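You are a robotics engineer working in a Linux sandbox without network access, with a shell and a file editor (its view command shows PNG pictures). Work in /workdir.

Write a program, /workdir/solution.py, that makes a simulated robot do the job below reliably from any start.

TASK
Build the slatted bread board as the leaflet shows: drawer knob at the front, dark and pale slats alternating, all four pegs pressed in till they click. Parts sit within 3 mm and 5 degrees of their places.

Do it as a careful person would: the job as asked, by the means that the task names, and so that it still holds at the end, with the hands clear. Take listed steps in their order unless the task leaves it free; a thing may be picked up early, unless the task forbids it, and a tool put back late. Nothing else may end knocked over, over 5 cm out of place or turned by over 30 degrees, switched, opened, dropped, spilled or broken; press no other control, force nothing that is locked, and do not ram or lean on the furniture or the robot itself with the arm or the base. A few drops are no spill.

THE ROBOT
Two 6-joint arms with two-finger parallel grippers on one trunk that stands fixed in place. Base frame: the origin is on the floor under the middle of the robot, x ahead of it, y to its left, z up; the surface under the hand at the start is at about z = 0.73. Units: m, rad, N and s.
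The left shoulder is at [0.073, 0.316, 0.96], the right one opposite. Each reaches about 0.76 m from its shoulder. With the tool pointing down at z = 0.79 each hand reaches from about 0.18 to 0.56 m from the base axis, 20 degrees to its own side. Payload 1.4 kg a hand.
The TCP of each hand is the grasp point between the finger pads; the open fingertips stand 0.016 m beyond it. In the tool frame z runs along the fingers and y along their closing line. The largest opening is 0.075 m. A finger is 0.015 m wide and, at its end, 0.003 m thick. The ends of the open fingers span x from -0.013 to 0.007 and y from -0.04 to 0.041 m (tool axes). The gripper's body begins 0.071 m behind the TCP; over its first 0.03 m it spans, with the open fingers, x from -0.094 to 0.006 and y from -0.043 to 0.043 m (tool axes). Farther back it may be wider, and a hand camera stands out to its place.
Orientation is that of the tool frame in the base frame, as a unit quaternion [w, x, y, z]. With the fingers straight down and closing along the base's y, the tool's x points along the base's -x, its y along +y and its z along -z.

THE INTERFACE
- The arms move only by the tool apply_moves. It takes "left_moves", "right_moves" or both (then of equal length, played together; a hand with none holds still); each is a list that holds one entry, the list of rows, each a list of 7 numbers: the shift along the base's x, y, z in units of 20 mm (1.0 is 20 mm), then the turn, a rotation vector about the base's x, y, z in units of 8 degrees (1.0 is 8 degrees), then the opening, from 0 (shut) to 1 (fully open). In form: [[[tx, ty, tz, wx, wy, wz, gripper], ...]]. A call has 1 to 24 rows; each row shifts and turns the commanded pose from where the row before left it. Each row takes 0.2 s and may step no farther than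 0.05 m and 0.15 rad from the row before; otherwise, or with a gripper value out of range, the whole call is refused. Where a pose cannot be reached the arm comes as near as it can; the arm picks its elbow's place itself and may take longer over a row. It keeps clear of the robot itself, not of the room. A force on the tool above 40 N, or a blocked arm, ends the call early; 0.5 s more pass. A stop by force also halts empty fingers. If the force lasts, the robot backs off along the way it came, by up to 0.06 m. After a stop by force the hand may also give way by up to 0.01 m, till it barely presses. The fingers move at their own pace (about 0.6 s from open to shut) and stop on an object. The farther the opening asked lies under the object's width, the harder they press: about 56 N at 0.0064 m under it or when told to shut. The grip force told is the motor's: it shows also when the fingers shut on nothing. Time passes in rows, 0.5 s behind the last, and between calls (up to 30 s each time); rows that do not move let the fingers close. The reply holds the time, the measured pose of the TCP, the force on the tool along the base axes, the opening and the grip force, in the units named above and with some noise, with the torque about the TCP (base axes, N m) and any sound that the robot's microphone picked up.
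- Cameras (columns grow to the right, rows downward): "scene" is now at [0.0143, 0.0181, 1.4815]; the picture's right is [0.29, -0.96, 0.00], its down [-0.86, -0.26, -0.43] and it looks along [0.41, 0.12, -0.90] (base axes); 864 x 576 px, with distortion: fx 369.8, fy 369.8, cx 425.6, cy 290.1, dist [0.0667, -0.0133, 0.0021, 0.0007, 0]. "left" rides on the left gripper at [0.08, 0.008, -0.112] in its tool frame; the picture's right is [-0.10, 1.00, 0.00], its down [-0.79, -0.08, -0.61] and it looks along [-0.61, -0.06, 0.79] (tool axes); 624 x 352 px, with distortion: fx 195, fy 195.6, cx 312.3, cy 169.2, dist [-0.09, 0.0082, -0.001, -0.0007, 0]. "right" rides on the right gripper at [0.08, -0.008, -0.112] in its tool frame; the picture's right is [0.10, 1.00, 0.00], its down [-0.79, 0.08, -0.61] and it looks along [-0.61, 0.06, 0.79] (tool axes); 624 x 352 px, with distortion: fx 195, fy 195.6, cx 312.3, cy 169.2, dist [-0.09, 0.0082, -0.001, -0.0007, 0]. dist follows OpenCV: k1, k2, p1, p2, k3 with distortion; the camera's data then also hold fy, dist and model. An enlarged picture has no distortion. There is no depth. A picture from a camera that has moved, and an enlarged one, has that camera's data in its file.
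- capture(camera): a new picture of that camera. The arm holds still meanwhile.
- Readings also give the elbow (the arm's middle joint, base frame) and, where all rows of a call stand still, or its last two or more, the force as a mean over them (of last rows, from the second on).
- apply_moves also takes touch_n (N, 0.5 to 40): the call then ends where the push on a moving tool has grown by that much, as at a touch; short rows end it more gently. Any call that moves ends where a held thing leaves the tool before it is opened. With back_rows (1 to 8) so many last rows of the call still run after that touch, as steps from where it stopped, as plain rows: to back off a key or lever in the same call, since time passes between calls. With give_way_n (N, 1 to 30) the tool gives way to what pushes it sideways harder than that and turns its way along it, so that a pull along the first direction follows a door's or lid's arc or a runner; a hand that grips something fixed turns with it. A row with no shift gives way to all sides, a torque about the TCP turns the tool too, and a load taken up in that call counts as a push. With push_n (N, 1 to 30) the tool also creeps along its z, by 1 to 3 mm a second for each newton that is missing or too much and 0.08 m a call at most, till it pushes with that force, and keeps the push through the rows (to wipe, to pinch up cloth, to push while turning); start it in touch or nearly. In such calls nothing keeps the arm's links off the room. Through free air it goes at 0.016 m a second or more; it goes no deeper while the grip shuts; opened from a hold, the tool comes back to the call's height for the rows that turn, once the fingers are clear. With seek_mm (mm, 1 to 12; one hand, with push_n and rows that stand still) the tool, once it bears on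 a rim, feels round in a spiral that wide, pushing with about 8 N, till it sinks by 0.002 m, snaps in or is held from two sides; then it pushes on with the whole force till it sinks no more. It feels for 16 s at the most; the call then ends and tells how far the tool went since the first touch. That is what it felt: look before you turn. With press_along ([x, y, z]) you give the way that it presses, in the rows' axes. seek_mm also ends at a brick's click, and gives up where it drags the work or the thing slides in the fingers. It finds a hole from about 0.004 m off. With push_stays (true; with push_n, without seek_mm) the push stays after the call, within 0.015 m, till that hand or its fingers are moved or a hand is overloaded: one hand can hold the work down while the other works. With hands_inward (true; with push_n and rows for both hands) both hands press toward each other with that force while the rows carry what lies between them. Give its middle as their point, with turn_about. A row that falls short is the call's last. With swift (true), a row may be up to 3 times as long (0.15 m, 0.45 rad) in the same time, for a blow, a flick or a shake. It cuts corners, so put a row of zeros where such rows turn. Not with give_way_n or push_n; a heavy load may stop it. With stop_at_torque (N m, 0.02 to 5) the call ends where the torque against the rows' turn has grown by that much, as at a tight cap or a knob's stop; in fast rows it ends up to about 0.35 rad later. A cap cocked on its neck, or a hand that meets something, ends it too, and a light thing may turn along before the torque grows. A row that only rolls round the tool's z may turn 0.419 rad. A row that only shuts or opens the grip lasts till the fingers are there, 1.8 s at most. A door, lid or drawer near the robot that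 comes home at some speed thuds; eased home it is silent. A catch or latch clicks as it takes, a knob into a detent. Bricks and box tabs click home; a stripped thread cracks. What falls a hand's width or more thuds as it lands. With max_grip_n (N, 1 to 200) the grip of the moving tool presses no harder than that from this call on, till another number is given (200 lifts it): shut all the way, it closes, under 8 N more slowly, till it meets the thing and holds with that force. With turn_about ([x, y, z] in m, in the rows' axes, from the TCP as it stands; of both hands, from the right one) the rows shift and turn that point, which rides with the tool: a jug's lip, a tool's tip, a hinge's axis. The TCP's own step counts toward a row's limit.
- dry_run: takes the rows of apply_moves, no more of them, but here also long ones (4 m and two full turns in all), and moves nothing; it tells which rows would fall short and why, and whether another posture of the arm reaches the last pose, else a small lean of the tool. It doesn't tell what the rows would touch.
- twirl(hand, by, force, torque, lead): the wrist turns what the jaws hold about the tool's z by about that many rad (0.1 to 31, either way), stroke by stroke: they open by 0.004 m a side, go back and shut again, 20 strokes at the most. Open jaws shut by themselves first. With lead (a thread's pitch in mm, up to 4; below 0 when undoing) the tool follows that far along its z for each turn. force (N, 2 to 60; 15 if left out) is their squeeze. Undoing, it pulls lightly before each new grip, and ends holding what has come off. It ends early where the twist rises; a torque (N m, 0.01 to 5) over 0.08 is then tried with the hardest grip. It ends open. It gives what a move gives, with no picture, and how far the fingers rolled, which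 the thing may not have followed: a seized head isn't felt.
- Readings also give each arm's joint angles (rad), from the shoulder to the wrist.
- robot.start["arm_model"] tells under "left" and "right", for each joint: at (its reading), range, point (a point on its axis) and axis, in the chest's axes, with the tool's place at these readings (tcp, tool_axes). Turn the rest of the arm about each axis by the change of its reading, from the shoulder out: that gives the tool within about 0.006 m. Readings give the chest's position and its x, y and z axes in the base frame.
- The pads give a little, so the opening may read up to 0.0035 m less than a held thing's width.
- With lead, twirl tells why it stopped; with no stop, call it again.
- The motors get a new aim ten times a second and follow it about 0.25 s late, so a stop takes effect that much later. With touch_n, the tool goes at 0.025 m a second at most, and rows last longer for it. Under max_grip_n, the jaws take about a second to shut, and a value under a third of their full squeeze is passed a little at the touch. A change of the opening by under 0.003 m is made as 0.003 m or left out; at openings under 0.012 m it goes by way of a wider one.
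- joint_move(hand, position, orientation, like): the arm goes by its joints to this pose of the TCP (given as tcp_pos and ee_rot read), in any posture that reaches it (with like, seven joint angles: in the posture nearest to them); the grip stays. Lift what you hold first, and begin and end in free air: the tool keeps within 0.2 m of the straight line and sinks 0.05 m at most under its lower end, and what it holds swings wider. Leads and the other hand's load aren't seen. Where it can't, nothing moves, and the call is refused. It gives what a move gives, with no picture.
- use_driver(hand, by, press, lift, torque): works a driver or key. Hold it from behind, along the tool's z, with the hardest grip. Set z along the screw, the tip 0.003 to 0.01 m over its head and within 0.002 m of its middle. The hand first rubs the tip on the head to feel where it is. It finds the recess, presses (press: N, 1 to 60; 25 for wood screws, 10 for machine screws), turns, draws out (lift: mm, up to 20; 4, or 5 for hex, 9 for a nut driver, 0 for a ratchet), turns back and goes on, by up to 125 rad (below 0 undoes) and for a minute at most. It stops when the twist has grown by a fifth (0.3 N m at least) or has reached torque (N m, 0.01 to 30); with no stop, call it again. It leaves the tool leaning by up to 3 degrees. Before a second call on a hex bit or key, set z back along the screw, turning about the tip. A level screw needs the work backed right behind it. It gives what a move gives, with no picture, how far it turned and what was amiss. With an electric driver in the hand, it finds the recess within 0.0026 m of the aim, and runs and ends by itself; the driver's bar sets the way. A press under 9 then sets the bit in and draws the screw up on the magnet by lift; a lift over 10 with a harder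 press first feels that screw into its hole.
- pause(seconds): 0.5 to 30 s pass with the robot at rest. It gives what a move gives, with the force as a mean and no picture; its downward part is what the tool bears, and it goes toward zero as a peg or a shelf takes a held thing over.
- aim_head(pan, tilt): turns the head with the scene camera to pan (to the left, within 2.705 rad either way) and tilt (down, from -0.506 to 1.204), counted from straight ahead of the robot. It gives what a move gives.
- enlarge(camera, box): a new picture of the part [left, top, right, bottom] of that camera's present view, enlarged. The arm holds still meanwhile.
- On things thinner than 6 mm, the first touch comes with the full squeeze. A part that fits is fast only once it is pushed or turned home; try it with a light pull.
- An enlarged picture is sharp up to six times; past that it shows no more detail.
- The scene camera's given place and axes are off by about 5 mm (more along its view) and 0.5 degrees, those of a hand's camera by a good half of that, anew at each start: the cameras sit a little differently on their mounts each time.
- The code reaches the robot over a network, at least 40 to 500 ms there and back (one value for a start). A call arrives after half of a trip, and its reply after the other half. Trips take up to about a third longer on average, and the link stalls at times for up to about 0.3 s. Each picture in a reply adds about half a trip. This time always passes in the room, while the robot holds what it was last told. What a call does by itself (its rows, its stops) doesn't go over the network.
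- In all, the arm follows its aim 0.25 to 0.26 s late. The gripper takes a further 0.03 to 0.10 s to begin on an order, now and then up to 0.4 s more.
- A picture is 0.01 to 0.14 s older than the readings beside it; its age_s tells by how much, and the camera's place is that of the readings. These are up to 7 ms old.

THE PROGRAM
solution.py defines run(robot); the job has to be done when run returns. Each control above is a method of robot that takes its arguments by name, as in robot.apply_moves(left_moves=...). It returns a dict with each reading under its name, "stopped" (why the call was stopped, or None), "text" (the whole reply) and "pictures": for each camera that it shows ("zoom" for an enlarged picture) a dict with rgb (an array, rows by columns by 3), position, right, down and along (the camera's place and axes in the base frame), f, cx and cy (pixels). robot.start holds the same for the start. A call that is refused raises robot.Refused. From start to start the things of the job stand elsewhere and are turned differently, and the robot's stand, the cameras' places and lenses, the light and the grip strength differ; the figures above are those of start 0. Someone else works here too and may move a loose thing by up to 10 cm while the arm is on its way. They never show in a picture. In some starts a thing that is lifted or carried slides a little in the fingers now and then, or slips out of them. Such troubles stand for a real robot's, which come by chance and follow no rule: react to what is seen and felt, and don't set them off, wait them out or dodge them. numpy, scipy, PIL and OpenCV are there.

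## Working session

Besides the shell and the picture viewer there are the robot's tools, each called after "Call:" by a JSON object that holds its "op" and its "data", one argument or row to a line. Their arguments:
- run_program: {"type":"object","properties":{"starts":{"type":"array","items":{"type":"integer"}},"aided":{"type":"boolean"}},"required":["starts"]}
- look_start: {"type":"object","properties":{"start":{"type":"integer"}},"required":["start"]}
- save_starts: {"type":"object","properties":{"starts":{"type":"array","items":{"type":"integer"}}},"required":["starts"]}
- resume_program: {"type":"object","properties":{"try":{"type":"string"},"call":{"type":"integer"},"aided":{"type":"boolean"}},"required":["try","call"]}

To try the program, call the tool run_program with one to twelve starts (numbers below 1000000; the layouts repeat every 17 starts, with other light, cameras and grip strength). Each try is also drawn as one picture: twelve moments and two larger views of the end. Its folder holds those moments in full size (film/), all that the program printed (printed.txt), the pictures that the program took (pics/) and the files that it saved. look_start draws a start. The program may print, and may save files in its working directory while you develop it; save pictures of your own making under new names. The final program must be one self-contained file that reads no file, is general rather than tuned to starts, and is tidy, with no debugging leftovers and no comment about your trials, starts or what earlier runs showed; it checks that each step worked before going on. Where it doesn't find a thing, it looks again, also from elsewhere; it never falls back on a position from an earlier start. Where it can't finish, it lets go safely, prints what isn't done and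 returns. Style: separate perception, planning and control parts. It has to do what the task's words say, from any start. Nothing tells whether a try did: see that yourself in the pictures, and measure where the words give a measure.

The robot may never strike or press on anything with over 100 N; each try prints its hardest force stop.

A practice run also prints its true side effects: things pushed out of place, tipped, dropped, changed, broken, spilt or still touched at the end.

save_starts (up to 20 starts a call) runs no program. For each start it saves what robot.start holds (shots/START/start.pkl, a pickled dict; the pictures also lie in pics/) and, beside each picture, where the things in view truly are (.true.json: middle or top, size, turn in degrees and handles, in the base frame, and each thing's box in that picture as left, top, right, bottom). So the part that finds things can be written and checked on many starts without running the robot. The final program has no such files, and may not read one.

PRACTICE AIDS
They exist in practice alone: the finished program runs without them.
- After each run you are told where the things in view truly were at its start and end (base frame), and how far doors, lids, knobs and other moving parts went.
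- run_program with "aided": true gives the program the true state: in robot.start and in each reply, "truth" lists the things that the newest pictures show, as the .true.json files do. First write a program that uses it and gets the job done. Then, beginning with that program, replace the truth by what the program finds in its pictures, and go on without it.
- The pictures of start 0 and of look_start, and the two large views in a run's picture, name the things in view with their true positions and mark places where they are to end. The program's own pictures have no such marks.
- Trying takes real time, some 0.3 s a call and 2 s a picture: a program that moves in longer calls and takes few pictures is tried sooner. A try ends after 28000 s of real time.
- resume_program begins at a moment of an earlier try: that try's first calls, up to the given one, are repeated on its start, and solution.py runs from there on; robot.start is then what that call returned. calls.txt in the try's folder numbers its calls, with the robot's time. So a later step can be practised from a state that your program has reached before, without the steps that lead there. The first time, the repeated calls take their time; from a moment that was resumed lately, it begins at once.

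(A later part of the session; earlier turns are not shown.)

```bash
cd /workdir && cat src/30_arm.py src/40_plan.py
```

```text
# ---------------------------------------------------------------------------
# The arms: kinematics, and what the readings miss
# ---------------------------------------------------------------------------

class Kinematics:
    """An arm of swing, three pitch joints, side tilt and roll, in its own joint angles."""

    JOINTS = (0, 1, 3, 4, 5, 6)
    INWARD_SWING = 1.145  # rad; beyond it the arm would meet the trunk

    def __init__(self, model, chest):
        points = carry(chest, model["point"])[list(self.JOINTS)]
        axes = (np.array(model["axis"]) @ chest[:3, :3].T)[list(self.JOINTS)]
        tool = chest @ pose(model["tcp"], np.array(model["tool_axes"]).T)
        wrist = points[5] + axes[5] * ((points[4] - points[5]) @ axes[5])
        self.foot = np.r_[points[0, :2], points[1, 2]]
        self.links = np.linalg.norm(np.diff([self.foot, *points[1:4], wrist], axis=0), axis=1)
        self.wrist = carry(inverse(tool), wrist)
        q = self.joints(tool)
        own_axes = [UP] + [rotation(UP * q[0])[:, 1]] * 3
        own_axes += [rotation(UP * q[0]) @ rotation((0, q[1:4].sum(), 0))[:, 0], tool[:3, 2]]
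        sign = np.sign((axes * own_axes).sum(1))
        travel = (np.array(model["range"]) - np.array(model["at"])[:, None])[list(self.JOINTS)]
        self.low, self.high = np.sort(q[:, None] + sign[:, None] * travel, axis=1).T
        if self.foot[1] > 0:
            self.low[0] = max(self.low[0], -self.INWARD_SWING)
        else:
            self.high[0] = min(self.high[0], self.INWARD_SWING)

    def forward(self, q):
        T = pose(self.foot) @ turn(z=q[0]) @ pose((self.links[0], 0, 0))
        for angle, length in zip(q[1:4], self.links[1:]):
            T = T @ turn(y=angle) @ pose((0, 0, length))
        return T @ turn(x=q[4]) @ turn(z=q[5]) @ pose(-self.wrist)

    def joints(self, T):
        """Joint angles for any number of tool poses; out of reach, the elbow's is negative."""
        R = T[..., :3, :3]
        x, y, z = np.moveaxis(R @ self.wrist + T[..., :3, 3] - self.foot, -1, 0)
        swing = np.arctan2(y, x)
        c, s = np.cos(swing)[..., None], np.sin(swing)[..., None]
        out, side = c * R[..., 0, :] + s * R[..., 1, :], c * R[..., 1, :] - s * R[..., 0, :]
        pitch = np.arctan2(out[..., 2], R[..., 2, 2]) % (2 * np.pi)
        shoulder, upper, fore, hand = self.links
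        r, z = np.hypot(x, y) - shoulder - hand * np.sin(pitch), z - hand * np.cos(pitch)
        cosine = (r * r + z * z - upper ** 2 - fore ** 2) / (2 * upper * fore)
        elbow = np.arccos(np.clip(cosine, -1, 1))
        lean = np.arctan2(r, z) - np.arctan2(fore * np.sin(elbow), upper + fore * np.cos(elbow))
        return np.stack([swing, lean, elbow - np.maximum(cosine - 1, 0), pitch - lean - elbow,
                         -np.arcsin(np.clip(side[..., 2], -1, 1)),
                         np.arctan2(side[..., 0], side[..., 1])], -1)


class Calibration:
    """A Kalman filter for the joints' offsets and the arm's place in the room.

    It turns the pose that the motors read into the true one and back.
    """

    PIVOT = pose((0.38, 0.0, 0.8))
    DRIFT = np.r_[np.full(6, 0.06 * DEG), spread(0.9, 0.12)]

    def __init__(self, kinematics):
        self.kinematics, self.state = kinematics, np.zeros(12)
        self.covariance = np.diag(np.r_[np.array([1, 1.2, 1, 3, 1.3, 3]) * DEG, spread(14, 0.6)] ** 2)
        usual = pose(kinematics.foot * (1, 0.5, 0) + (0.3, 0, 0.82)) @ turn(y=np.pi)
        self.update(usual, usual, np.diag(spread(6, 100) ** 2))

    def stand(self, state):
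        return self.PIVOT @ nudge(state[6:]) @ inverse(self.PIVOT)

    def true(self, reading, state=None):
        state = self.state if state is None else state
        q = self.kinematics.joints(reading)
        rest = inverse(self.kinematics.forward(q)) @ reading
        return self.stand(state) @ self.kinematics.forward(q + state[:6]) @ rest

    def reading(self, true):
        T = inverse(self.stand(self.state)) @ true
        q = self.kinematics.joints(T)
        return self.kinematics.forward(q - self.state[:6]) @ inverse(self.kinematics.forward(q)) @ T

    def room(self, true):
        """How far, in rad, true poses are from a joint stop, or a stretched or folded arm."""
        kinematics = self.kinematics
        q = kinematics.joints(inverse(self.stand(self.state)) @ true) - self.state[:6]
        to_stops = np.minimum(q - kinematics.low, kinematics.high - q).min(-1)
        to_stretched, to_folded = 0.3 * (q[..., 2] - 0.3), 2.74 - q[..., 2] - 0.25 * np.maximum(q[..., 3], 0)
        return np.minimum(to_stops, np.minimum(to_stretched, to_folded))

    def slope(self, reading):
        T = self.true(reading)
        return np.array([offset(T, self.true(reading, self.state + 1e-3 * e)) / 1e-3
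                         for e in np.eye(12)]).T

    def doubt(self, reading):
        H = self.slope(reading)
        return np.sqrt(np.diag(H @ self.covariance @ H.T))

    def drift(self, before, after):
        """The model holds less well the farther the arm has gone."""
        way = offset(before, after)
        amount = min(np.linalg.norm(way[:3]) / 0.2 + np.linalg.norm(way[3:]) / 1.0 + 0.05, 2.0)
        self.covariance = self.covariance + np.diag(self.DRIFT ** 2) * amount

    def update(self, reading, seen, covariance):
        H = self.slope(reading)
        gain = self.covariance @ H.T @ np.linalg.inv(H @ self.covariance @ H.T + covariance)
        self.state = self.state + gain @ offset(self.true(reading), seen)
        self.covariance = self.covariance - gain @ H @ self.covariance


# ---------------------------------------------------------------------------
# Planning: grasps, resting places and routes
# ---------------------------------------------------------------------------

# site: a frame on the part at the fingertips' level, with y along what is gripped;
# shifts: where along it to grip, toward the hand's camera (best first, then the range);
# spares: by how much the fingers open beyond the width, if there is room
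Grip = namedtuple("Grip", "width site shifts spares rolls")
SLAT_GRIP = Grip(12, pose((0, 0, 2 * MM)), (25, -20, 50), (14, 7), (0, 8, 15, 22))
GRIPS = {
    "rail": Grip(24, pose((0, 0, 7 * MM)), (35, -15, 70), (20, 9), (0, 8)),
    "back": Grip(16, pose((0, 0, 12.5 * MM)), (5, -25, 45), (18, 9), (0, 8, 15, 22)),
    "drawer": Grip(8.8, flat_pose(0, -111.25 * MM, 7 * MM, np.pi / 2), (30, -55, 55), (16, 8), (0, 8)),
    "dark": SLAT_GRIP,
    "pale": SLAT_GRIP,
    "keeper": Grip(24, pose((0, 0, 2 * MM)), (35, -15, 70), (14, 7), (0, 8, 14, 20)),
    "peg": Grip(16, pose((0, 0, 56 * MM)), None, (12, 7), (0,)),
}
ONTO = pose(R=np.array([[0.0, 1, 0], [1, 0, 0], [0, 0, -1]]))
TIP = 16 * MM
FINGERTIP = np.array([5, 0, 15.5]) * MM
HOVER = 45 * MM
LETTING_GO = 6 * MM

# Tool poses in a part's frame, what each costs in sight and hold, and the width that it grips
Grasps = namedtuple("Grasps", "poses costs widths")


def bar_grasps(grip):
    best, first, last = grip.shifts
    for pitch, shift, spin in itertools.product(range(-30, 36, 5), range(first, last + 1, 10), (0, np.pi)):
        tips = pose((0, shift * MM, 6 * MM * abs(np.sin(pitch * DEG))))
        yield (grip.site @ turn(z=spin) @ tips @ ONTO @ turn(y=-pitch * DEG) @ pose((0, 0, -TIP)),
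               abs(pitch) / 15 + ((shift - best) / 25) ** 2, grip.width * MM)


def head_grasps(grip):
    """With the pitch at zero the peg points along the fingers; above zero the camera sees its tip."""
    for pitch, spin in itertools.product(range(-10, 61, 5), range(0, 360, 20)):
        depth = (2.7 if 25 <= pitch < 65 else 4.5) * MM
        yield (grip.site @ turn(z=spin * DEG) @ ONTO @ turn(y=-pitch * DEG) @ pose((0, 0, depth - TIP)),
               abs(pitch - 15) / 20 + max(pitch - 50, 0) / 4, grip.width * MM)


def lying_grasps():
    """Ways to lift a lying peg out of a tight spot: by its head, by its shaft or between its ends."""
    holds = []
    for (z, width, cost), pitch, lean, flip in itertools.product(
            ((56, 16, 0), (60, 16, 0.7), (16, 8, 1), (7, 8, 1.3)), range(55, 130, 10), (0, 10, -10, 20, -20), (1, -1)):
        holds.append((pose((0, 0, z * MM)) @ turn(z=lean * DEG) @ ONTO @ turn(y=pitch * DEG) @ turn(z=(1 - flip) * np.pi / 2),
                      cost + abs(pitch - 85) / 25 + abs(lean) / 8, width * MM))
    for lean, flip in itertools.product(range(-30, 31, 6), (1, -1)):
        holds.append((pose((0, 0, PEG_LENGTH / 2 * MM)) @ turn(z=lean * DEG) @ ONTO @ turn(y=np.pi / 2)
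                      @ turn(z=flip * np.pi / 2), 2.5 + abs(lean) / 12, PEG_LENGTH * MM))
    for T, cost, width in holds:
        lying = lying_peg(0, 0, 0, 0) @ T
        T = T @ pose((-np.clip(-12 * lying[2, 0], -3, 3) * MM, 0, 0))
        corners = [(x * MM, y * (width / 2 + 6 * MM), 0) for x in (-5.3, 6.5) for y in (-1, 1)]
        height = carry(lying_peg(0, 0, 0, 0) @ T, corners)[:, 2].min()
        depth = min((height - 0.7 * MM) / -lying[2, 2], 5 * MM)
        if depth > 0.8 * MM:
            yield T @ pose((0, 0, depth - TIP)), cost + max(3 - depth / MM, 0), width


def tabulated(grasps):
    return Grasps(*map(np.array, zip(*grasps)))


GRASPS = {kind: tabulated((head_grasps if kind == "peg" else bar_grasps)(grip)) for kind, grip in GRIPS.items()}
LYING_GRASPS = tabulated(lying_grasps())
TOWING_GRASPS = tabulated(bar_grasps(GRIPS["rail"]._replace(shifts=(-25, -45, 85))))
SKINS = {kind: SHAPES[kind].skin(7 * MM) for kind in GRIPS}
FINGER_SKIN = np.vstack([(lambda p: p[p[:, 2] > -15 * MM])(FINGERS[1].skin(3 * MM)),
                         (lambda p: p[p[:, 2] <= -15 * MM])(FINGERS[1].skin(9 * MM))])
BODY_SKIN = np.vstack([PALM.skin(16 * MM), CAMERA_ARM.skin(12 * MM)])


def gripper_points(opening):
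    """Points on the gripper, and the room that each wants around it."""
    finger = FINGER_SKIN + (0, opening / 2, 0)
    points = np.vstack([finger, finger * (1, -1, 1), BODY_SKIN])
    return points, np.clip(0.9 * MM + 0.06 * (TIP - points[:, 2]), 0, 7 * MM)


def off_the_mats(rests):
    """Parts show less well against the bare table."""
    return 1.5 * (rests[:, 2, 3] < TABLE_Z + 6 * MM)


class Planner:
    """Chooses how to take parts and where to put them, clear of all that is on the table."""

    def __init__(self, hands, table):
        self.hands, self.table = hands, table

    def gap(self, points, wanted, without=()):
        """By how much points in the room miss everything, beyond the room they want."""
        wanted = np.broadcast_to(wanted, len(points))
        low, high = self.table.fence
        gap = (np.minimum(points - low, high - points).min(1) - wanted).min()
        near = points[:, 2] - wanted < TABLE_Z + 0.11
        points, wanted = points[near], wanted[near]
        for body in self.table.obstacles() if len(points) else ():
            if body in without:
                continue
            local, (a, b) = carry(inverse(body.T), points), body.shape.bounds
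            if body.kind in ROUND:
                local = np.c_[np.hypot(local[:, 0], local[:, 1]), 0 * local[:, 1], local[:, 2]]
            some = np.maximum(a - local, local - b).max(1) - wanted < gap
            if some.any():
                blocks, local = body.shape.blocks, local[some, None]
                outside = np.maximum(blocks[:, 0] - local, local - blocks[:, 1]).max(2).min(1)
                gap = min(gap, (outside - wanted[some]).min())
        return gap

    def clear(self, T, opening, without=()):
        points, wanted = gripper_points(opening)
        return self.gap(carry(T, points), wanted, without) > 0

    @staticmethod
    def strain(hand, T):
        """The cost of working at tool poses: higher where a step went wrong, infinite out of reach."""
        room = hand.model.room(T)
        above = hand.model.room(pose(UP * 0.6 * HOVER) @ T)
        cost = (np.maximum(0.22 - room, 0) / 0.1) ** 2
        for bad in hand.mishaps:
            cost = cost + 2.0 * ((np.linalg.norm(T[..., :2, 3] - bad[:2, 3], axis=-1) < 15 * MM)
                                 & (np.linalg.norm(T[..., :3, :3] - bad[:3, :3], axis=(-1, -2)) < 0.2))
        return np.where((room > 0.025) & (above > 0), cost, np.inf)

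    @staticmethod
    def rolled(part, grasp, roll):
        """The tool's pose for a grasp, leant about the part's length; the part then follows."""
        site = GRIPS[part.kind].site @ pose((0, 0, 4 * MM))
        return part.T @ site @ turn(y=roll * DEG) @ inverse(site) @ grasp

    def picks(self, hand, part, grasps):
        """For each grasp of a part where it lies: the cost, and the roll that it needs."""
        rolls = np.array([sign * r for r in GRIPS[part.kind].rolls for sign in (1, -1)][1:])
        cost = np.array([self.strain(hand, self.rolled(part, grasps.poses, r)) + abs(r) / 3.5 for r in rolls])
        if part.kind == "peg" and grasps is not LYING_GRASPS:
            cost[:, np.abs((part.T @ grasps.poses)[:, 2, 1]) > 0.12] = np.inf
        return cost.min(0) + grasps.costs, rolls[cost.argmin(0)]

    def opening_for(self, part, T, width):
        """The widest opening with which the fingers fit round a part, or None."""
        openings = (width + spare * MM for spare in GRIPS[part.kind].spares)
        return next((opening for opening in openings if self.clear(T, opening)), None)

    def can_leave(self, part, goal, grasp, width):
        """Whether the fingers fit, and can open, with a part at a goal."""
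        before = part.local
        part.put(goal)
        fits = self.clear(goal @ grasp, width + LETTING_GO)
        part.local = before
        return fits

    def direct(self, part, goals, grasps=None):
        """The cheapest way of taking a part to one of the goals in one grasp."""
        grasps, best = grasps or GRASPS[part.kind], None
        for hand in self.hands:
            pick, rolls = self.picks(hand, part, grasps)
            total = pick + self.strain(hand, goals[:, None] @ grasps.poses)
            for _ in range(400):
                g, n = np.unravel_index(total.argmin(), total.shape)
                grasp, width = grasps.poses[n], grasps.widths[n]
                if total[g, n] >= (best.cost if best else np.inf):
                    break
                if self.opening_for(part, self.rolled(part, grasp, rolls[n]), width) is None:
                    total[:, n] = np.inf
                elif not self.can_leave(part, goals[g], grasp, width):
                    total[g, n] = np.inf
                else:
                    best = Move(total[g, n], hand, part, grasp, width, rolls[n], None)
        return best

    def rests(self, part):
        """Poses in which a part can be put down on something level and free."""
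        low, high = self.table.area
        xs, ys = np.arange(low[0], high[0], 20 * MM), np.arange(low[1], high[1], 20 * MM)
        a, b = part.shape.bounds
        overhang = 0 if part.kind == "peg" else 5
        if part.kind == "peg":
            lying, a, b = lying_peg(0, 0, 0, 0), (-8 * MM, -31 * MM), (8 * MM, 31 * MM)
        else:
            lying = pose((-(a[0] + b[0]) / 2, -(a[1] + b[1]) / 2, 0))
            a, b = -(b - a) / 2, (b - a) / 2
        levels, blocked = self.table.floor_plan(part)
        outline = np.array([(x, y) for x in np.linspace(a[0] - 8 * MM, b[0] + 8 * MM, 5)
                            for y in np.linspace(a[1] - 8 * MM, b[1] + 8 * MM, 25)])
        middles, poses = np.array(list(itertools.product(xs, ys))), []
        for yaw in np.arange(0, 360, 15) * DEG:
            cells = self.table.cells(middles[:, None] + outline @ rotation(UP * yaw)[:2, :2].T)
            under, middle = levels[cells], levels[self.table.cells(middles)]
            level = np.abs(under - middle[:, None]) < MM
            bearing = level.reshape(len(middles), 5, 25)[:, :, overhang:25 - overhang].all((1, 2))
            good = bearing & (level | (under < middle[:, None])).all(1) & ~blocked[cells].any(1)
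            poses += [flat_pose(*xy, z, yaw) @ lying for xy, z in zip(middles[good], middle[good])]
        return np.array(poses).reshape(-1, 4, 4)

    def finishing(self, hand, part, goals, grasps):
        """For each grasp: the cost of leaving a part at the best of the goals."""
        costs = self.strain(hand, goals[:, None] @ grasps.poses)
        return np.array([next((costs[g, n] for g in np.argsort(costs[:, n])[:24] if np.isfinite(costs[g, n])
                               and self.can_leave(part, goals[g], grasp, width)), np.inf)
                         for n, (grasp, width) in enumerate(zip(grasps.poses, grasps.widths))]) + grasps.costs

    def by_way_of(self, part, goals):
        """The first of two moves that take a part to a goal with a new grasp in between."""
        first = second = GRASPS[part.kind]
        rests = self.rests(part)
        if not len(rests) or (part.kind == "peg" and part.T[2, 2] > 0.5):
            return None
        if part.kind == "peg":
            level = (np.abs((rests[0] @ second.poses)[:, 2, 1]) < 0.12) & ((rests[0] @ second.poses)[:, 2, 2] < -0.79)
            first, second = LYING_GRASPS, Grasps(*(column[level] for column in second))
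        rests = rests[np.random.default_rng(0).permutation(len(rests))[:1500]]
        way = np.linalg.norm(rests[:, :2, 3] - goals[0, :2, 3], axis=1) / 0.3 + off_the_mats(rests)
        picks = [self.picks(hand, part, first) for hand in self.hands]
        there = np.array([self.strain(hand, rests[:, None] @ first.poses) + pick
                          for hand, (pick, _) in zip(self.hands, picks)])
        on = np.array([self.strain(hand, rests[:, None] @ second.poses) + self.finishing(hand, part, goals, second)
                       for hand in self.hands])
        for _ in range(1500):
            total = there.min((0, 2)) + on.min((0, 2)) + way
            k = total.argmin()
            if not np.isfinite(total[k]):
                break
            i, n = np.unravel_index(there[:, k].argmin(), there[:, k].shape)
            j, m = np.unravel_index(on[:, k].argmin(), on[:, k].shape)
            grasp, width, roll = first.poses[n], first.widths[n], picks[i][1][n]
            if self.opening_for(part, self.rolled(part, grasp, roll), width) is None:
                there[i, :, n] = np.inf
            elif not self.can_leave(part, rests[k], grasp, width):
                there[:, k, n] = np.inf
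            elif not self.can_leave(part, rests[k], second.poses[m], second.widths[m] + 6 * MM):
                on[:, k, m] = np.inf
            else:
                return Move(total[k] + REGRASP_COST, self.hands[i], part, grasp, width, roll, rests[k])
        return None

    def move_for(self, parts, goals):
        """The next move that brings one of the parts toward one of the goals, or None."""
        moves = [m for m in (self.direct(part, goals) for part in parts) if m]
        for part in parts:
            if min([m.cost for m in moves if m.rest is None] + [np.inf]) > REGRASP_COST + 3 and all(
                    m.rest is None for m in moves):
                moves += [m for m in [self.by_way_of(part, goals)] if m]
        return min(moves, key=lambda move: move.cost, default=None)

    def goal_for(self, hand, goals):
        """The number of the nearest goal that suits the way in which the load is held, or None."""
        part, opening = hand.load, hand.load_width + LETTING_GO
        tools = goals @ inverse(part.local)
        way = np.linalg.norm(goals[:, :3, 3] - part.T[:3, 3], axis=1) / 0.3
        twist = np.linalg.norm(goals[:, :3, :3] - part.T[:3, :3], axis=(1, 2)) / 10
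        costs = np.where(tools[:, 2, 2] < -0.4, self.strain(hand, tools), np.inf)
        costs += way + twist + off_the_mats(goals)
        return next((k for k in np.argsort(costs)[:800] if np.isfinite(costs[k])
                     and self.clear(shifted(tools[k], UP * 4 * MM), opening, [part])), None)

    def rest_for(self, hand):
        """A free place for the load as it is held; a peg may also go into an empty holder."""
        rests = self.rests(hand.load)
        if hand.load.kind == "peg":
            pegs = [peg.T[:3, 3] for peg in self.table.loose("peg")]
            rests = np.array([*rests] + [
                holder.T @ turn(z=spin * DEG) for holder in self.table.of_kind("holder") for spin in range(0, 360, 20)
                if all(np.linalg.norm(peg - holder.T[:3, 3]) > 5 * MM for peg in pegs)])
        k = self.goal_for(hand, rests)
        if k is None:
            raise Setback("there is no place for the %s" % hand.load.kind)
        return rests[k]

    def press_for(self, peg):
        """The hand and the tool's pose for shut fingertips on a peg's head.

        The soft wrist gives way least if it stands straight over the fingertips.
        """
        head, options = carry(peg.T, (0, 0, PEG_LENGTH * MM)), []
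        for hand, lean, yaw in itertools.product(self.hands, range(0, 31, 3), range(0, 360, 20)):
            kinematics = hand.model.kinematics
            sideways = unit(np.cross(head - kinematics.foot, UP))
            in_line = pose(R=aligning(unit(FINGERTIP - kinematics.wrist), UP))
            T = (pose(head) @ turn(*sideways * lean * DEG) @ turn(z=yaw * DEG)
                 @ ONTO @ in_line @ pose(-FINGERTIP))
            options.append((self.strain(hand, T) + lean / 2 + 1.5 * hand.parked, hand, T))
        for cost, hand, T in sorted(options, key=lambda option: option[0]):
            if np.isfinite(cost) and self.clear(T, 0.0, [peg]):
                return hand, T
        raise Setback("no hand can press the peg")

    def route(self, hand, goal):
        """Legs of tool poses from where the hand is to a goal: up, across as low as is safe, down."""
        start, (points, _) = hand.frame.T, gripper_points(hand.opening)
        if hand.load:
            points = np.vstack([points[::3], carry(hand.load.local, SKINS[hand.load.kind])])
        swing = yaw_of(goal @ inverse(start))
        floor = min(carry(T, points)[:, 2].min() for T in (start, goal))
        fallback = None
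        for height in floor + np.arange(0, 0.16, 0.015):
            for winding in sorted(swing + np.array([0, 2, -2]) * np.pi, key=abs)[:2]:
                across = [self.eased(hand, T, points, height) for T in self.sweep(hand, start, goal, winding)]
                room = hand.model.room(np.array(across)).min()
                if room < -0.02:
                    continue
                gap = min(self.gap(carry(T, points), 14 * MM, [hand.load]) for T in across)
                legs = [[start, across[0]], across, [across[-1], goal]]
                if gap > 0:
                    return legs
                if gap > -10 * MM and (fallback is None or gap > fallback[0]):
                    fallback = gap, legs
        if fallback is None:
            raise Setback("no clear way for the %s hand" % hand.side)
        return fallback[1]

    @staticmethod
    def sweep(hand, start, goal, winding):
        """Poses with the wrist on a straight line and the tool turning about the vertical."""
        wrist = hand.model.kinematics.wrist
        a, b = carry(start, wrist), carry(goal, wrist)
        rest = rotvec(inverse(turn(z=winding) @ start) @ goal)
        count = int(np.linalg.norm(b - a) / 0.02 + (abs(winding) + np.linalg.norm(rest)) / 0.12) + 2
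        return [pose(a + t * (b - a), turn(z=t * winding) @ start @ turn(*t * rest)) @ pose(-wrist)
                for t in np.linspace(0, 1, count)]

    @staticmethod
    def eased(hand, T, points, height):
        """A pose raised till all points are above a height, and leant outward if the arm needs it."""
        sideways = unit(np.cross(T[:3, 3] - hand.model.kinematics.foot, UP))
        for lean in np.arange(0, 31, 2) * DEG:
            leant = pose(T[:3, 3], turn(*sideways * lean) @ T)
            leant[2, 3] += max(height - carry(leant, points)[:, 2].min(), 0)
            if hand.model.room(leant) > 0.01:
                break
        return leant


# rest is where the part is to be put down for a new grasp, or None
Move = namedtuple("Move", "cost hand part grasp width roll rest")
REGRASP_COST = 6.0
```

```bash
cd /workdir && cat src/27_table.py src/50_control.py src/55_eyes.py
```

```text
class Table:
    """What is known to be on the table."""

    CELL = 4 * MM

    def __init__(self):
        self.bodies, self.racks, self.lost, self.base = [], [], [], None
        self.area = np.array([0.12, -0.75]), np.array([0.8, 0.8])
        self.fence = np.array([-1.0, -0.45, TABLE_Z]), np.array([0.7, 1.0, 2.0])

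    def of_kind(self, *kinds):
        return [b for b in self.bodies if b.kind in kinds]

    def loose(self, *kinds):
        return [b for b in self.of_kind(*kinds) if b.parent is None]

    def nearest(self, kind, point):
        return min(self.of_kind(kind), key=lambda b: np.linalg.norm(b.centre - point))

    def board(self):
        return [b for b in self.bodies if self.base in b.chain()]

    def obstacles(self):
        return self.bodies + self.racks

    def bound(self):
        """Keeps the work over the mats: a wall or the leaflet may stand beyond them."""
        corners = np.vstack([mat.corners for mat in self.of_kind("mat")])
        low, high = corners.min(0), corners.max(0)
        self.area = low[:2] - (0.08, 0.1), high[:2] + (0.08, 0.1)
        self.fence = (np.array([-1.0, min(low[1] - 0.09, -0.42), TABLE_Z]),
                      np.array([high[0] + 0.1, max(high[1] + 0.15, 0.6), 2.0]))

    def add_racks(self):
        """Slats and keeper strips lie across two bars each."""
        for kinds in (("dark", "pale"), ("keeper",)):
            parts = [b for b in self.of_kind(*kinds) if on_rack(b)]
            if not parts:
                continue
            heading = np.median([(yaw_of(b.T) + np.pi / 2) % np.pi - np.pi / 2 for b in parts])
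            across, along = (np.array([b.T[:2, 3] for b in parts]) @ rotation(UP * heading)[:2, :2]).T
            shape = Shape()
            for y in np.median(along) / MM + np.array([-60, 60]):
                shape.box((across.min() / MM - 24, across.max() / MM + 24), (y - 5, y + 5), (-8, 0), "pale")
            self.racks.append(Body("rack", flat_pose(0, 0, RACK_Z, heading), shape=shape))

    def cells(self, xy):
        low, high = self.area
        return tuple(np.moveaxis(np.rint((np.clip(xy, low, high) - low) / self.CELL).astype(int), -1, 0))

    def floor_plan(self, part):
        """The height of what a part could be put on, and where something else is in the way."""
        size = np.array(self.cells(self.area[1])) + 1
        levels, blocked = np.full(size, TABLE_Z, np.float32), np.ones(size, np.uint8)

        def draw(picture, points, value):
            outline = np.array(self.cells(points[:, :2]), np.int32).T[:, ::-1].copy()
            cv2.fillConvexPoly(picture, cv2.convexHull(outline), float(value))

        mats = np.vstack([mat.corners for mat in self.of_kind("mat")])
        for shift in (-0.02, 0.0):
            draw(blocked, mats + (shift, 0, 0), 0)
        for body in self.obstacles():
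            for k, piece in enumerate(body.shape.pieces if body is not part else ()):
                points = carry(body.T, piece)
                if body.kind in ("mat", "base") and k == 0:
                    draw(levels, points, points[:, 2].max())
                elif np.ptp(piece[:, 2]) > 1.2 * MM:
                    draw(blocked, points, 1)
        return levels, blocked > 0


# ---------------------------------------------------------------------------
# Control: one hand
# ---------------------------------------------------------------------------

FULL_OPENING = 75 * MM
ROW_SHIFT, ROW_TURN, ROWS_PER_CALL = 20 * MM, 8 * DEG, 24
FAST, GENTLE = 40 * MM, 8 * MM


def between(A, B, t):
    return pose(A[:3, 3] + t * (B[:3, 3] - A[:3, 3]), A @ turn(*t * rotvec(inverse(A) @ B)))


def paced(poses, step, ease=True):
    """Poses for successive rows along a path; eased, it starts and ends at half speed."""
    ways = [offset(A, B) for A, B in zip(poses, poses[1:])]
    angle = min(step / 0.08, 0.125)
    lengths = [max(np.linalg.norm(w[:3]) / step, np.linalg.norm(w[3:]) / angle, 1e-6) for w in ways]
    marks = np.r_[0, np.cumsum(lengths)]
    speeds = np.ones(int(np.ceil(marks[-1])))
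    if ease and marks[-1] > 0.5:
        speeds = np.r_[0.5, speeds[1:], 0.5]
    places = np.interp(np.cumsum(speeds) / speeds.sum() * marks[-1], marks, np.arange(len(marks)))
    starts = np.minimum(places.astype(int), len(ways) - 1)
    return [between(poses[k], poses[k + 1], p - k) for k, p in zip(starts, places)]


class Hand:
    """Moves one arm to true poses, and knows where its fingers, camera and load are."""

    def __init__(self, robot, side):
        self.robot, self.side, start = robot, side, robot.start
        model = start["arm_model"][side]
        chest = pose(start["chest position"], np.array(start["chest axes"]).T)
        self.model = Calibration(Kinematics(model, chest))
        self.reading = self.command = chest @ pose(model["tcp"], np.array(model["tool_axes"]).T)
        self.lens = start["pictures"][side]
        self.mount = inverse(self.reading) @ camera_pose(self.lens)
        self.seen_at = self.reading
        self.frame = Frame(self.reading)
        self.camera = Frame(self.mount, self.frame)
        self.fingers = {s: Body("robot", np.eye(4), self.frame, FINGERS[s], False) for s in FINGERS}
        self.bodies = [Body("robot", np.eye(4), self.frame, PALM, False), *self.fingers.values()]
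        self.opening, self.load, self.parked, self.calibrated = FULL_OPENING, None, False, False
        self.load_width, self.shortfall, self.mishaps = 0.0, 0.0, []
        self.take_in(start)

    def take_in(self, reply):
        self.reply = reply
        self.reading = pose(reply[self.side + "_tcp_pos"], from_quaternion(reply[self.side + "_ee_rot"]))
        self.width, self.elbow = reply[self.side + "_width"], reply[self.side + "_elbow"]
        self.frame.local = self.model.true(self.reading)
        for side, finger in self.fingers.items():
            finger.local = pose((0, side * self.width / 2, 0))

    def arm(self):
        """What else of the arm may hide things from the scene camera, roughly."""
        elbow = carry(inverse(self.frame.T), self.elbow) / MM
        shape = Shape().hull(CAMERA_ARM.corners / MM, "robot")
        shape.rod((-44, 0, -240), elbow, 45, "robot", outline=False)
        return Body("robot", np.eye(4), self.frame, shape, False)

    def play(self, poses, **options):
        """One row for each true pose; gives why it was stopped, or None."""
        rows = []
        for T in poses:
            T = self.command if T is None else self.model.reading(T)
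            shift, twist = T[:3, 3] - self.command[:3, 3], rotvec(T @ inverse(self.command))
            count = int(max(np.linalg.norm(shift) / 0.049, np.linalg.norm(twist) / 0.148)) + 1
            row = [*shift / ROW_SHIFT / count, *twist / ROW_TURN / count, self.opening / FULL_OPENING]
            rows += [[float(x) for x in row]] * count
            self.command = T
        self.parked = False
        for first in range(0, len(rows), ROWS_PER_CALL):
            moves = {self.side + "_moves": [rows[first:first + ROWS_PER_CALL]]}
            self.take_in(self.robot.apply_moves(**moves, **options))
            if self.reply["stopped"] or "push_n" in options:
                self.command = self.reading
            self.mind_load()
            if self.reply["stopped"]:
                return self.reply["stopped"]
        return None

    def mind_load(self):
        part = self.load
        if part and (self.width < self.load_width - 4 * MM or "left the tool" in (self.reply["stopped"] or "")):
            part.ride_on(None)
            self.load = None
            raise Setback("the %s slipped out of the fingers" % part.kind)

    def trace(self, poses, step=GENTLE):
        """Goes through poses that may bring it into light touch with the work."""
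        path = [self.aim] + list(poses)
        stopped = self.play([T for leg in zip(path, path[1:]) for T in paced(leg, step, ease=False)])
        if stopped:
            raise Setback(stopped)

    @property
    def aim(self):
        return self.model.true(self.command)

    def follow(self, legs, step=FAST):
        """Goes along paths in free air, and takes up half of what the arm then falls short by."""
        legs = [[self.aim] + legs[0][1:]] + legs[1:]
        stopped = self.play([T for leg in legs for T in paced(leg, step)])
        if stopped:
            raise Setback(stopped)
        self.shortfall = np.linalg.norm(self.command[:3, 3] - self.reading[:3, 3])
        self.command = between(self.command, self.reading, 0.5)

    def go(self, T, step=FAST):
        self.follow([[self.aim, T]], step)

    def settle(self, T, points, tolerance, tries=4):
        """Goes to a pose till the given points of the tool are within tolerance of their places."""
        for _ in range(tries):
            miss = carry(self.frame.T, points) - carry(T, points)
            if np.linalg.norm(miss * (1, 1, 0.4), axis=1).max() < tolerance:
                break
            self.go(T, GENTLE)
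            if self.shortfall > 8 * MM:
                raise Setback("something holds the %s hand back" % self.side)

    def set_opening(self, opening):
        self.opening = opening
        return self.play([None])

    def picture(self, box):
        """An enlarged picture from the hand's camera; the hand's pose is taken from it."""
        picture = self.robot.enlarge(camera=self.side, box=list(box))["pictures"]["zoom"]
        self.reading = camera_pose(picture) @ inverse(self.mount)
        self.model.drift(self.seen_at, self.reading)
        self.seen_at = self.reading
        self.frame.local = self.model.true(self.reading)
        return View(picture, self.camera)


# ---------------------------------------------------------------------------
# Perception: taking pictures and keeping the table's model in step with them
# ---------------------------------------------------------------------------

WIDE_VIEW, TIP_VIEW = (60, 0, 564, 283), (222, 100, 402, 201)
FINE = (3 * MM, 1.9 * MM)
PADS = pose((0, 0, 10 * MM))
SLID = spread((1, 0.6, 6), (2, 6, 3))


class Eyes:
    def __init__(self, robot, hands, table):
        self.robot, self.hands, self.table = robot, hands, table
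        self.scene, self.lens, self.tiles, self.doubted = None, None, [], []

    def aim_head(self, pan, tilt):
        self.robot.aim_head(pan=pan, tilt=tilt)
        self.lens = self.robot.capture(camera="scene")["pictures"]["scene"]
        self.scene = Frame(camera_pose(self.lens))

    def scene_view(self, low, high):
        """An enlarged picture of a part of the table."""
        corners = [(x, y, z) for x, y in itertools.product(*zip(low, high)) for z in (TABLE_Z, 0.79)]
        uv = View(self.lens, self.scene).project(np.array(corners))[0]
        size = np.array(self.lens["rgb"].shape[1::-1])
        box = np.r_[np.maximum(uv.min(0) - 4, 0), np.minimum(uv.max(0) + 4, size)]
        picture = self.robot.enlarge(camera="scene", box=box.tolist())["pictures"]["zoom"]
        return View(picture, self.scene)

    def scene_tiles(self):
        low, high = self.table.area
        ys = np.linspace(low[1], high[1], 5)
        return [self.scene_view((low[0], a), (high[0], b)) for a, b in zip(ys, ys[1:])]

    def first_survey(self):
        """Finds the mats, then the base and the parts, and trues up the scene camera on them."""
        table = self.table
        table.bodies.clear()
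        finder = Finder(PlanView([self.scene_view(*table.area)], *table.area), table.bodies)
        if len(finder.find("mat", 2, 0.3)) < 2:
            return False
        table.bound()
        self.tiles = self.scene_tiles()
        finder.plan = PlanView(self.tiles, *table.area)
        if not finder.find("base", 1, 0.45):
            return False
        table.base = table.of_kind("base")[0]
        self.adjust(5 * MM, *FINE)
        finder.plan = PlanView(self.tiles, *table.area)
        finder.find_kit()
        self.adjust(*FINE)
        table.add_racks()
        finder.racks = table.racks
        for body in filter(finder.unsound, table.of_kind(*RACKED)):
            table.bodies.remove(body)
            finder.find_near(body)
        return True

    def adjust(self, *reaches):
        free = {b: leeway(b, 4, 1.5) for b in self.table.bodies}
        Fit(self.tiles, self.table.bodies, {self.scene: spread(5, 0.5), **free}).refine(*reaches)

    def survey(self):
        """Looks anew for loose things that don't show clearly in their places, or that the
        hands keep missing, and for all that is lost."""
        table, shares = self.table, {}
        for body in table.loose("holder", *GRIPS):
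            fit = Fit(self.tiles, table.bodies, {body: leeway(body, 2, 1)}, [body])
            share, count = fit.refine(4 * MM, *FINE).support()
            if (share < 0.62 and count > 3) or body.misses > 1:
                note("gone", body.kind, fit.support(), body.misses, body.centre / MM)
                fit.undo()
                table.bodies.remove(body)
                shares[body] = share
        before = list(table.bodies)
        decoys = [body for body in shares if body.misses > 1]
        table.lost += [body for body in shares if body.kind in KIT and body not in decoys]
        finder = Finder(PlanView(self.tiles, *table.area), table.bodies, table.racks, decoys)
        for body in table.lost:
            if finder.lacks(body.kind) and not finder.find_near(body, 0.7):
                if shares.get(body, 0) > 0.5 and not body.misses:
                    finder.restore(body)
        finder.find_kit()
        for body, share in shares.items():
            if share > 0.4 and body.misses < 4 and finder.lacks(body.kind):
                finder.restore(body)
        table.lost = [body for body in table.lost if finder.lacks(body.kind) and body not in table.bodies]
        for b in table.bodies:
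            if b not in before:
                note("found", b.kind, b.centre / MM, yaw_of(b.T) / DEG, b.T[2, :3] / DEG)

    def search(self, hand):
        """Looks for the missing parts in a picture from a hand's camera."""
        table, view = self.table, self.look(hand)
        Finder(PlanView([view], *table.area), table.bodies, table.racks).find_kit()

    def view_table(self, whole):
        """New pictures of the board, or of all the table."""
        corners = self.table.base.corners[:, :2]
        self.tiles = (self.scene_tiles() if whole else
                      [self.scene_view(corners.min(0) - 0.03, corners.max(0) + 0.02)])
        return self.follow_board(whole)

    def stray_of(self, part):
        """How far a part of the board is seen to lie from where it is thought to."""
        fit = Fit(self.tiles, self.table.bodies, {part: leeway(part, 3, 1)}, [part])
        share = fit.search(9 * MM, 600).refine(4 * MM, *FINE).support()[0]
        note("check", part.kind, share, fit.strayed()[[0, 1, 5]] / spread(1, 1)[[0, 1, 5]])
        return share

    def follow_board(self, widely):
        """Finds the base again with what is built on it, searching outward from where it was."""
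        base = self.table.base
        was, best = base.T, (0.0, base.T)
        steps = range(-6, 7) if widely else [0]
        trials = [t for t in itertools.product(steps, steps, steps[::3]) if np.linalg.norm(t) <= 6]
        for x, y, swing in sorted(trials, key=np.linalg.norm):
            base.put(was @ flat_pose(20 * MM * x, 20 * MM * y, 0, 4 * DEG * swing))
            fit = Fit(self.tiles, self.table.bodies, {base: leeway(base, 7, 4)}, self.table.board())
            share = fit.search(22 * MM, 800).refine(5 * MM, *FINE).support()[0]
            best = max(best, (share, base.T), key=lambda pair: pair[0])
            if share > 0.62:
                break
        base.put(best[1] if best[0] > 0.45 else was)
        note("board", best[0], offset(was, base.T) / spread(1, 1))
        return best[0] > 0.45

    def fit(self, hand, view, free, measured=None):
        return Fit([view], self.table.bodies + hand.bodies, free, measured)

    def look(self, hand, box=WIDE_VIEW, without=(), bent=False):
        """Takes a picture and finds the hand's place from what it shows.

        An arm that bears on something is bent: the picture then tells nothing about its joints.
        """
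        view = hand.picture(box)
        anchors = [b for b in self.table.bodies if b.trusted and b is not hand.load
                   and b not in without and view.shows(b.probes).any()]
        doubt = 1.3 * hand.model.doubt(hand.reading) + (spread(2, 0.8) if bent else spread(0.6, 0.1))
        for widening in (1, 2.5):
            reach = np.clip(5 * doubt[:3].max() * widening, 8 * MM, 40 * MM)
            fit = self.fit(hand, view, {hand.frame: doubt * widening}, anchors)
            share, count = fit.search(reach, 1200 if reach < 20 * MM else 3000).refine(
                *[8 * MM] * int(reach > 20 * MM), 4 * MM, *FINE).support()
            if share > 0.55 and count > 15:
                break
            note("look?", share, count, fit.strayed() / spread(1, 1))
            fit.undo()
            if count <= 15 and hand.calibrated:
                return view
        else:
            raise Setback("the %s camera doesn't show what it should" % hand.side)
        roots = dict.fromkeys(b.chain()[-1] for b in anchors)
        free = {b: leeway(b, 1.5 if b is self.table.base else 1, 0.3) for b in roots}
        fit = self.fit(hand, view, {hand.frame: doubt * widening, **free}, anchors).refine(*FINE)
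        seen = hand.frame.T
        fit.undo()
        if not bent:
            hand.model.update(hand.reading, seen, fit.covariance[:6, :6])
        hand.frame.local = seen if bent else hand.model.true(hand.reading)
        return view

    def close_box(self, hand, points):
        """The part of a hand camera's picture that holds some points."""
        uv = View(hand.lens, hand.camera).project(points)[0]
        middle, size = (uv.min(0) + uv.max(0)) / 2, np.array(hand.lens["rgb"].shape[1::-1])
        half = np.clip((np.ptp(uv, axis=0) / size).max() + 0.1, 0.4, 0.8) * size / 2
        middle = np.clip(middle, half, size - half)
        return np.r_[middle - half, middle + half].tolist()

    def find_fingers(self, hand):
        """Measures where the hand's camera sits against the open fingertips."""
        view, seen = hand.picture(TIP_VIEW), hand.camera.T
        tips = Frame(hand.frame.T)
        fingers = [Body("finger", f.local, tips, f.shape) for f in hand.fingers.values()]
        fit = Fit([view], self.table.bodies + fingers, {tips: spread(3, 0.02)}, fingers)
        if fit.search(9 * MM, 800).refine(3 * MM, 1.5 * MM, 0.8 * MM).support()[0] < 0.6:
            return False
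        hand.camera.local = inverse(tips.T) @ seen
        return True

    def find_part(self, hand, view, part, doubt, others=()):
        """Fits a part, with what rides on it, to a hand's picture; tells if that bears it out."""
        fit = Fit([view, *others], self.table.bodies + hand.bodies, {part: doubt},
                  [b for b in self.table.bodies if b is part or (b.trusted and part in b.chain())])
        reach = np.clip(3 * doubt[:3].max() + 0.2 * doubt[3:].max(), 6 * MM, 25 * MM)
        quality = fit.search(reach, 800).refine(4 * MM, *FINE).quality(part)
        note("seen", part.kind, quality, fit.support(), fit.strayed() / spread(1, 1))
        if quality < 0.38:
            fit.undo()
        return quality >= 0.38

    def mind_neighbours(self, hand, view):
        """Makes sure that the loose things near a hand are where they are thought to be."""
        for body in self.table.loose(*GRIPS):
            distance = np.linalg.norm((body.probes - hand.frame.T[:3, 3])[:, :2], axis=1).min()
            if distance < 0.16 and body not in self.doubted and view.shows(body.probes).any():
                fit = self.fit(hand, view, {body: leeway(body, 1.5, 0.7)}, [body])
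                share, count = fit.refine(4 * MM, *FINE).support()
                fit.undo()
                if share < 0.3 and count >= 12:
                    self.doubted.append(body)
                    raise Setback("a %s has been moved" % body.kind)

    def second_view(self, hand):
        """The board and a hand's load from the scene camera, trued up on the board as it is known."""
        board = self.table.board()
        points = np.vstack([self.table.base.corners, hand.load.corners + (0.03, 0, 0)])[:, :2]
        view = self.scene_view(points.min(0) - 0.01, points.max(0) + 0.01)
        view.frame = Frame(self.scene.T)
        fit = Fit([view], self.table.bodies + hand.bodies + [hand.arm()],
                  {view.frame: spread(2, 0.02)}, [body for body in board if body.trusted])
        share = fit.search(7 * MM, 400).refine(*FINE).support()[0]
        note("second", fit.support(), fit.strayed()[:3] / MM)
        return [view] if share > 0.45 else []

    def find_load(self, hand, views, doubt):
        """Measures how a part lies in the hand; doubt is along it, across it and upward.

        If the pictures bear that out poorly, the part may have slid down or swung between
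        the pads. Tells whether they leave it believable that the part is where it is put.
        """
        part, closing = hand.load, hand.frame.T[:3, 1]
        along = unit(np.cross(closing, UP))
        hold = Frame(PADS, hand.frame)
        hold.put(pose(hold.T[:3, 3], np.c_[along, closing, np.cross(along, closing)]))
        part.ride_on(hold)
        before = hold.local
        bodies = self.table.bodies + hand.bodies + [hand.arm()]
        fit = Fit(views, bodies, {hold: doubt}, [part])
        reach = max(2.5 * doubt[:3].max() + 0.2 * doubt[4], 5 * MM)
        share, count = fit.search(reach, 1200).refine(4 * MM, *FINE).support()
        best = hold.local if share > 0.3 else before
        note("held", share, [len(e.uv) for e in fit.edges], offset(before, hold.local) / spread(1, 1))
        if share < 0.7:
            hold.local = before @ pose(UP * -5 * MM)
            fit = Fit(views, bodies, {hold: SLID}, [part]).search(25 * MM, 3000)
            if_slid = fit.refine(8 * MM, 4 * MM, *FINE).support()[0]
            note("slid?", if_slid, [len(e.uv) for e in fit.edges], offset(before, hold.local) / spread(1, 1))
            if if_slid > max(share + 0.15, share + 16 / max(count, 1), 0.55):
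                best, share = hold.local, if_slid
        hold.local = best
        part.ride_on(hand.frame)
        return share > 0.25 or count < 40

    def find_depth(self, peg, views, others=()):
        """Finds how deep a peg stands in its hole; gives the share of its edges that is borne out."""
        trials = []
        for z in np.arange(PEG_Z, RAIL_TOP + 6, 3) * MM:
            peg.local[2, 3] = z
            fit = Fit(views, self.table.bodies + list(others), {peg: spread((0.7, 0.7, 1.2), 0.01)}, [peg])
            share, count = fit.refine(*FINE).support()
            trials.append((share * count / (count + 3), peg.local))
            fit.undo()
        share, best = max(trials, key=lambda trial: trial[0])
        peg.local[2, 3] = best[2, 3]
        note("depth", share, best[:3, 3] / MM)
        return share
```

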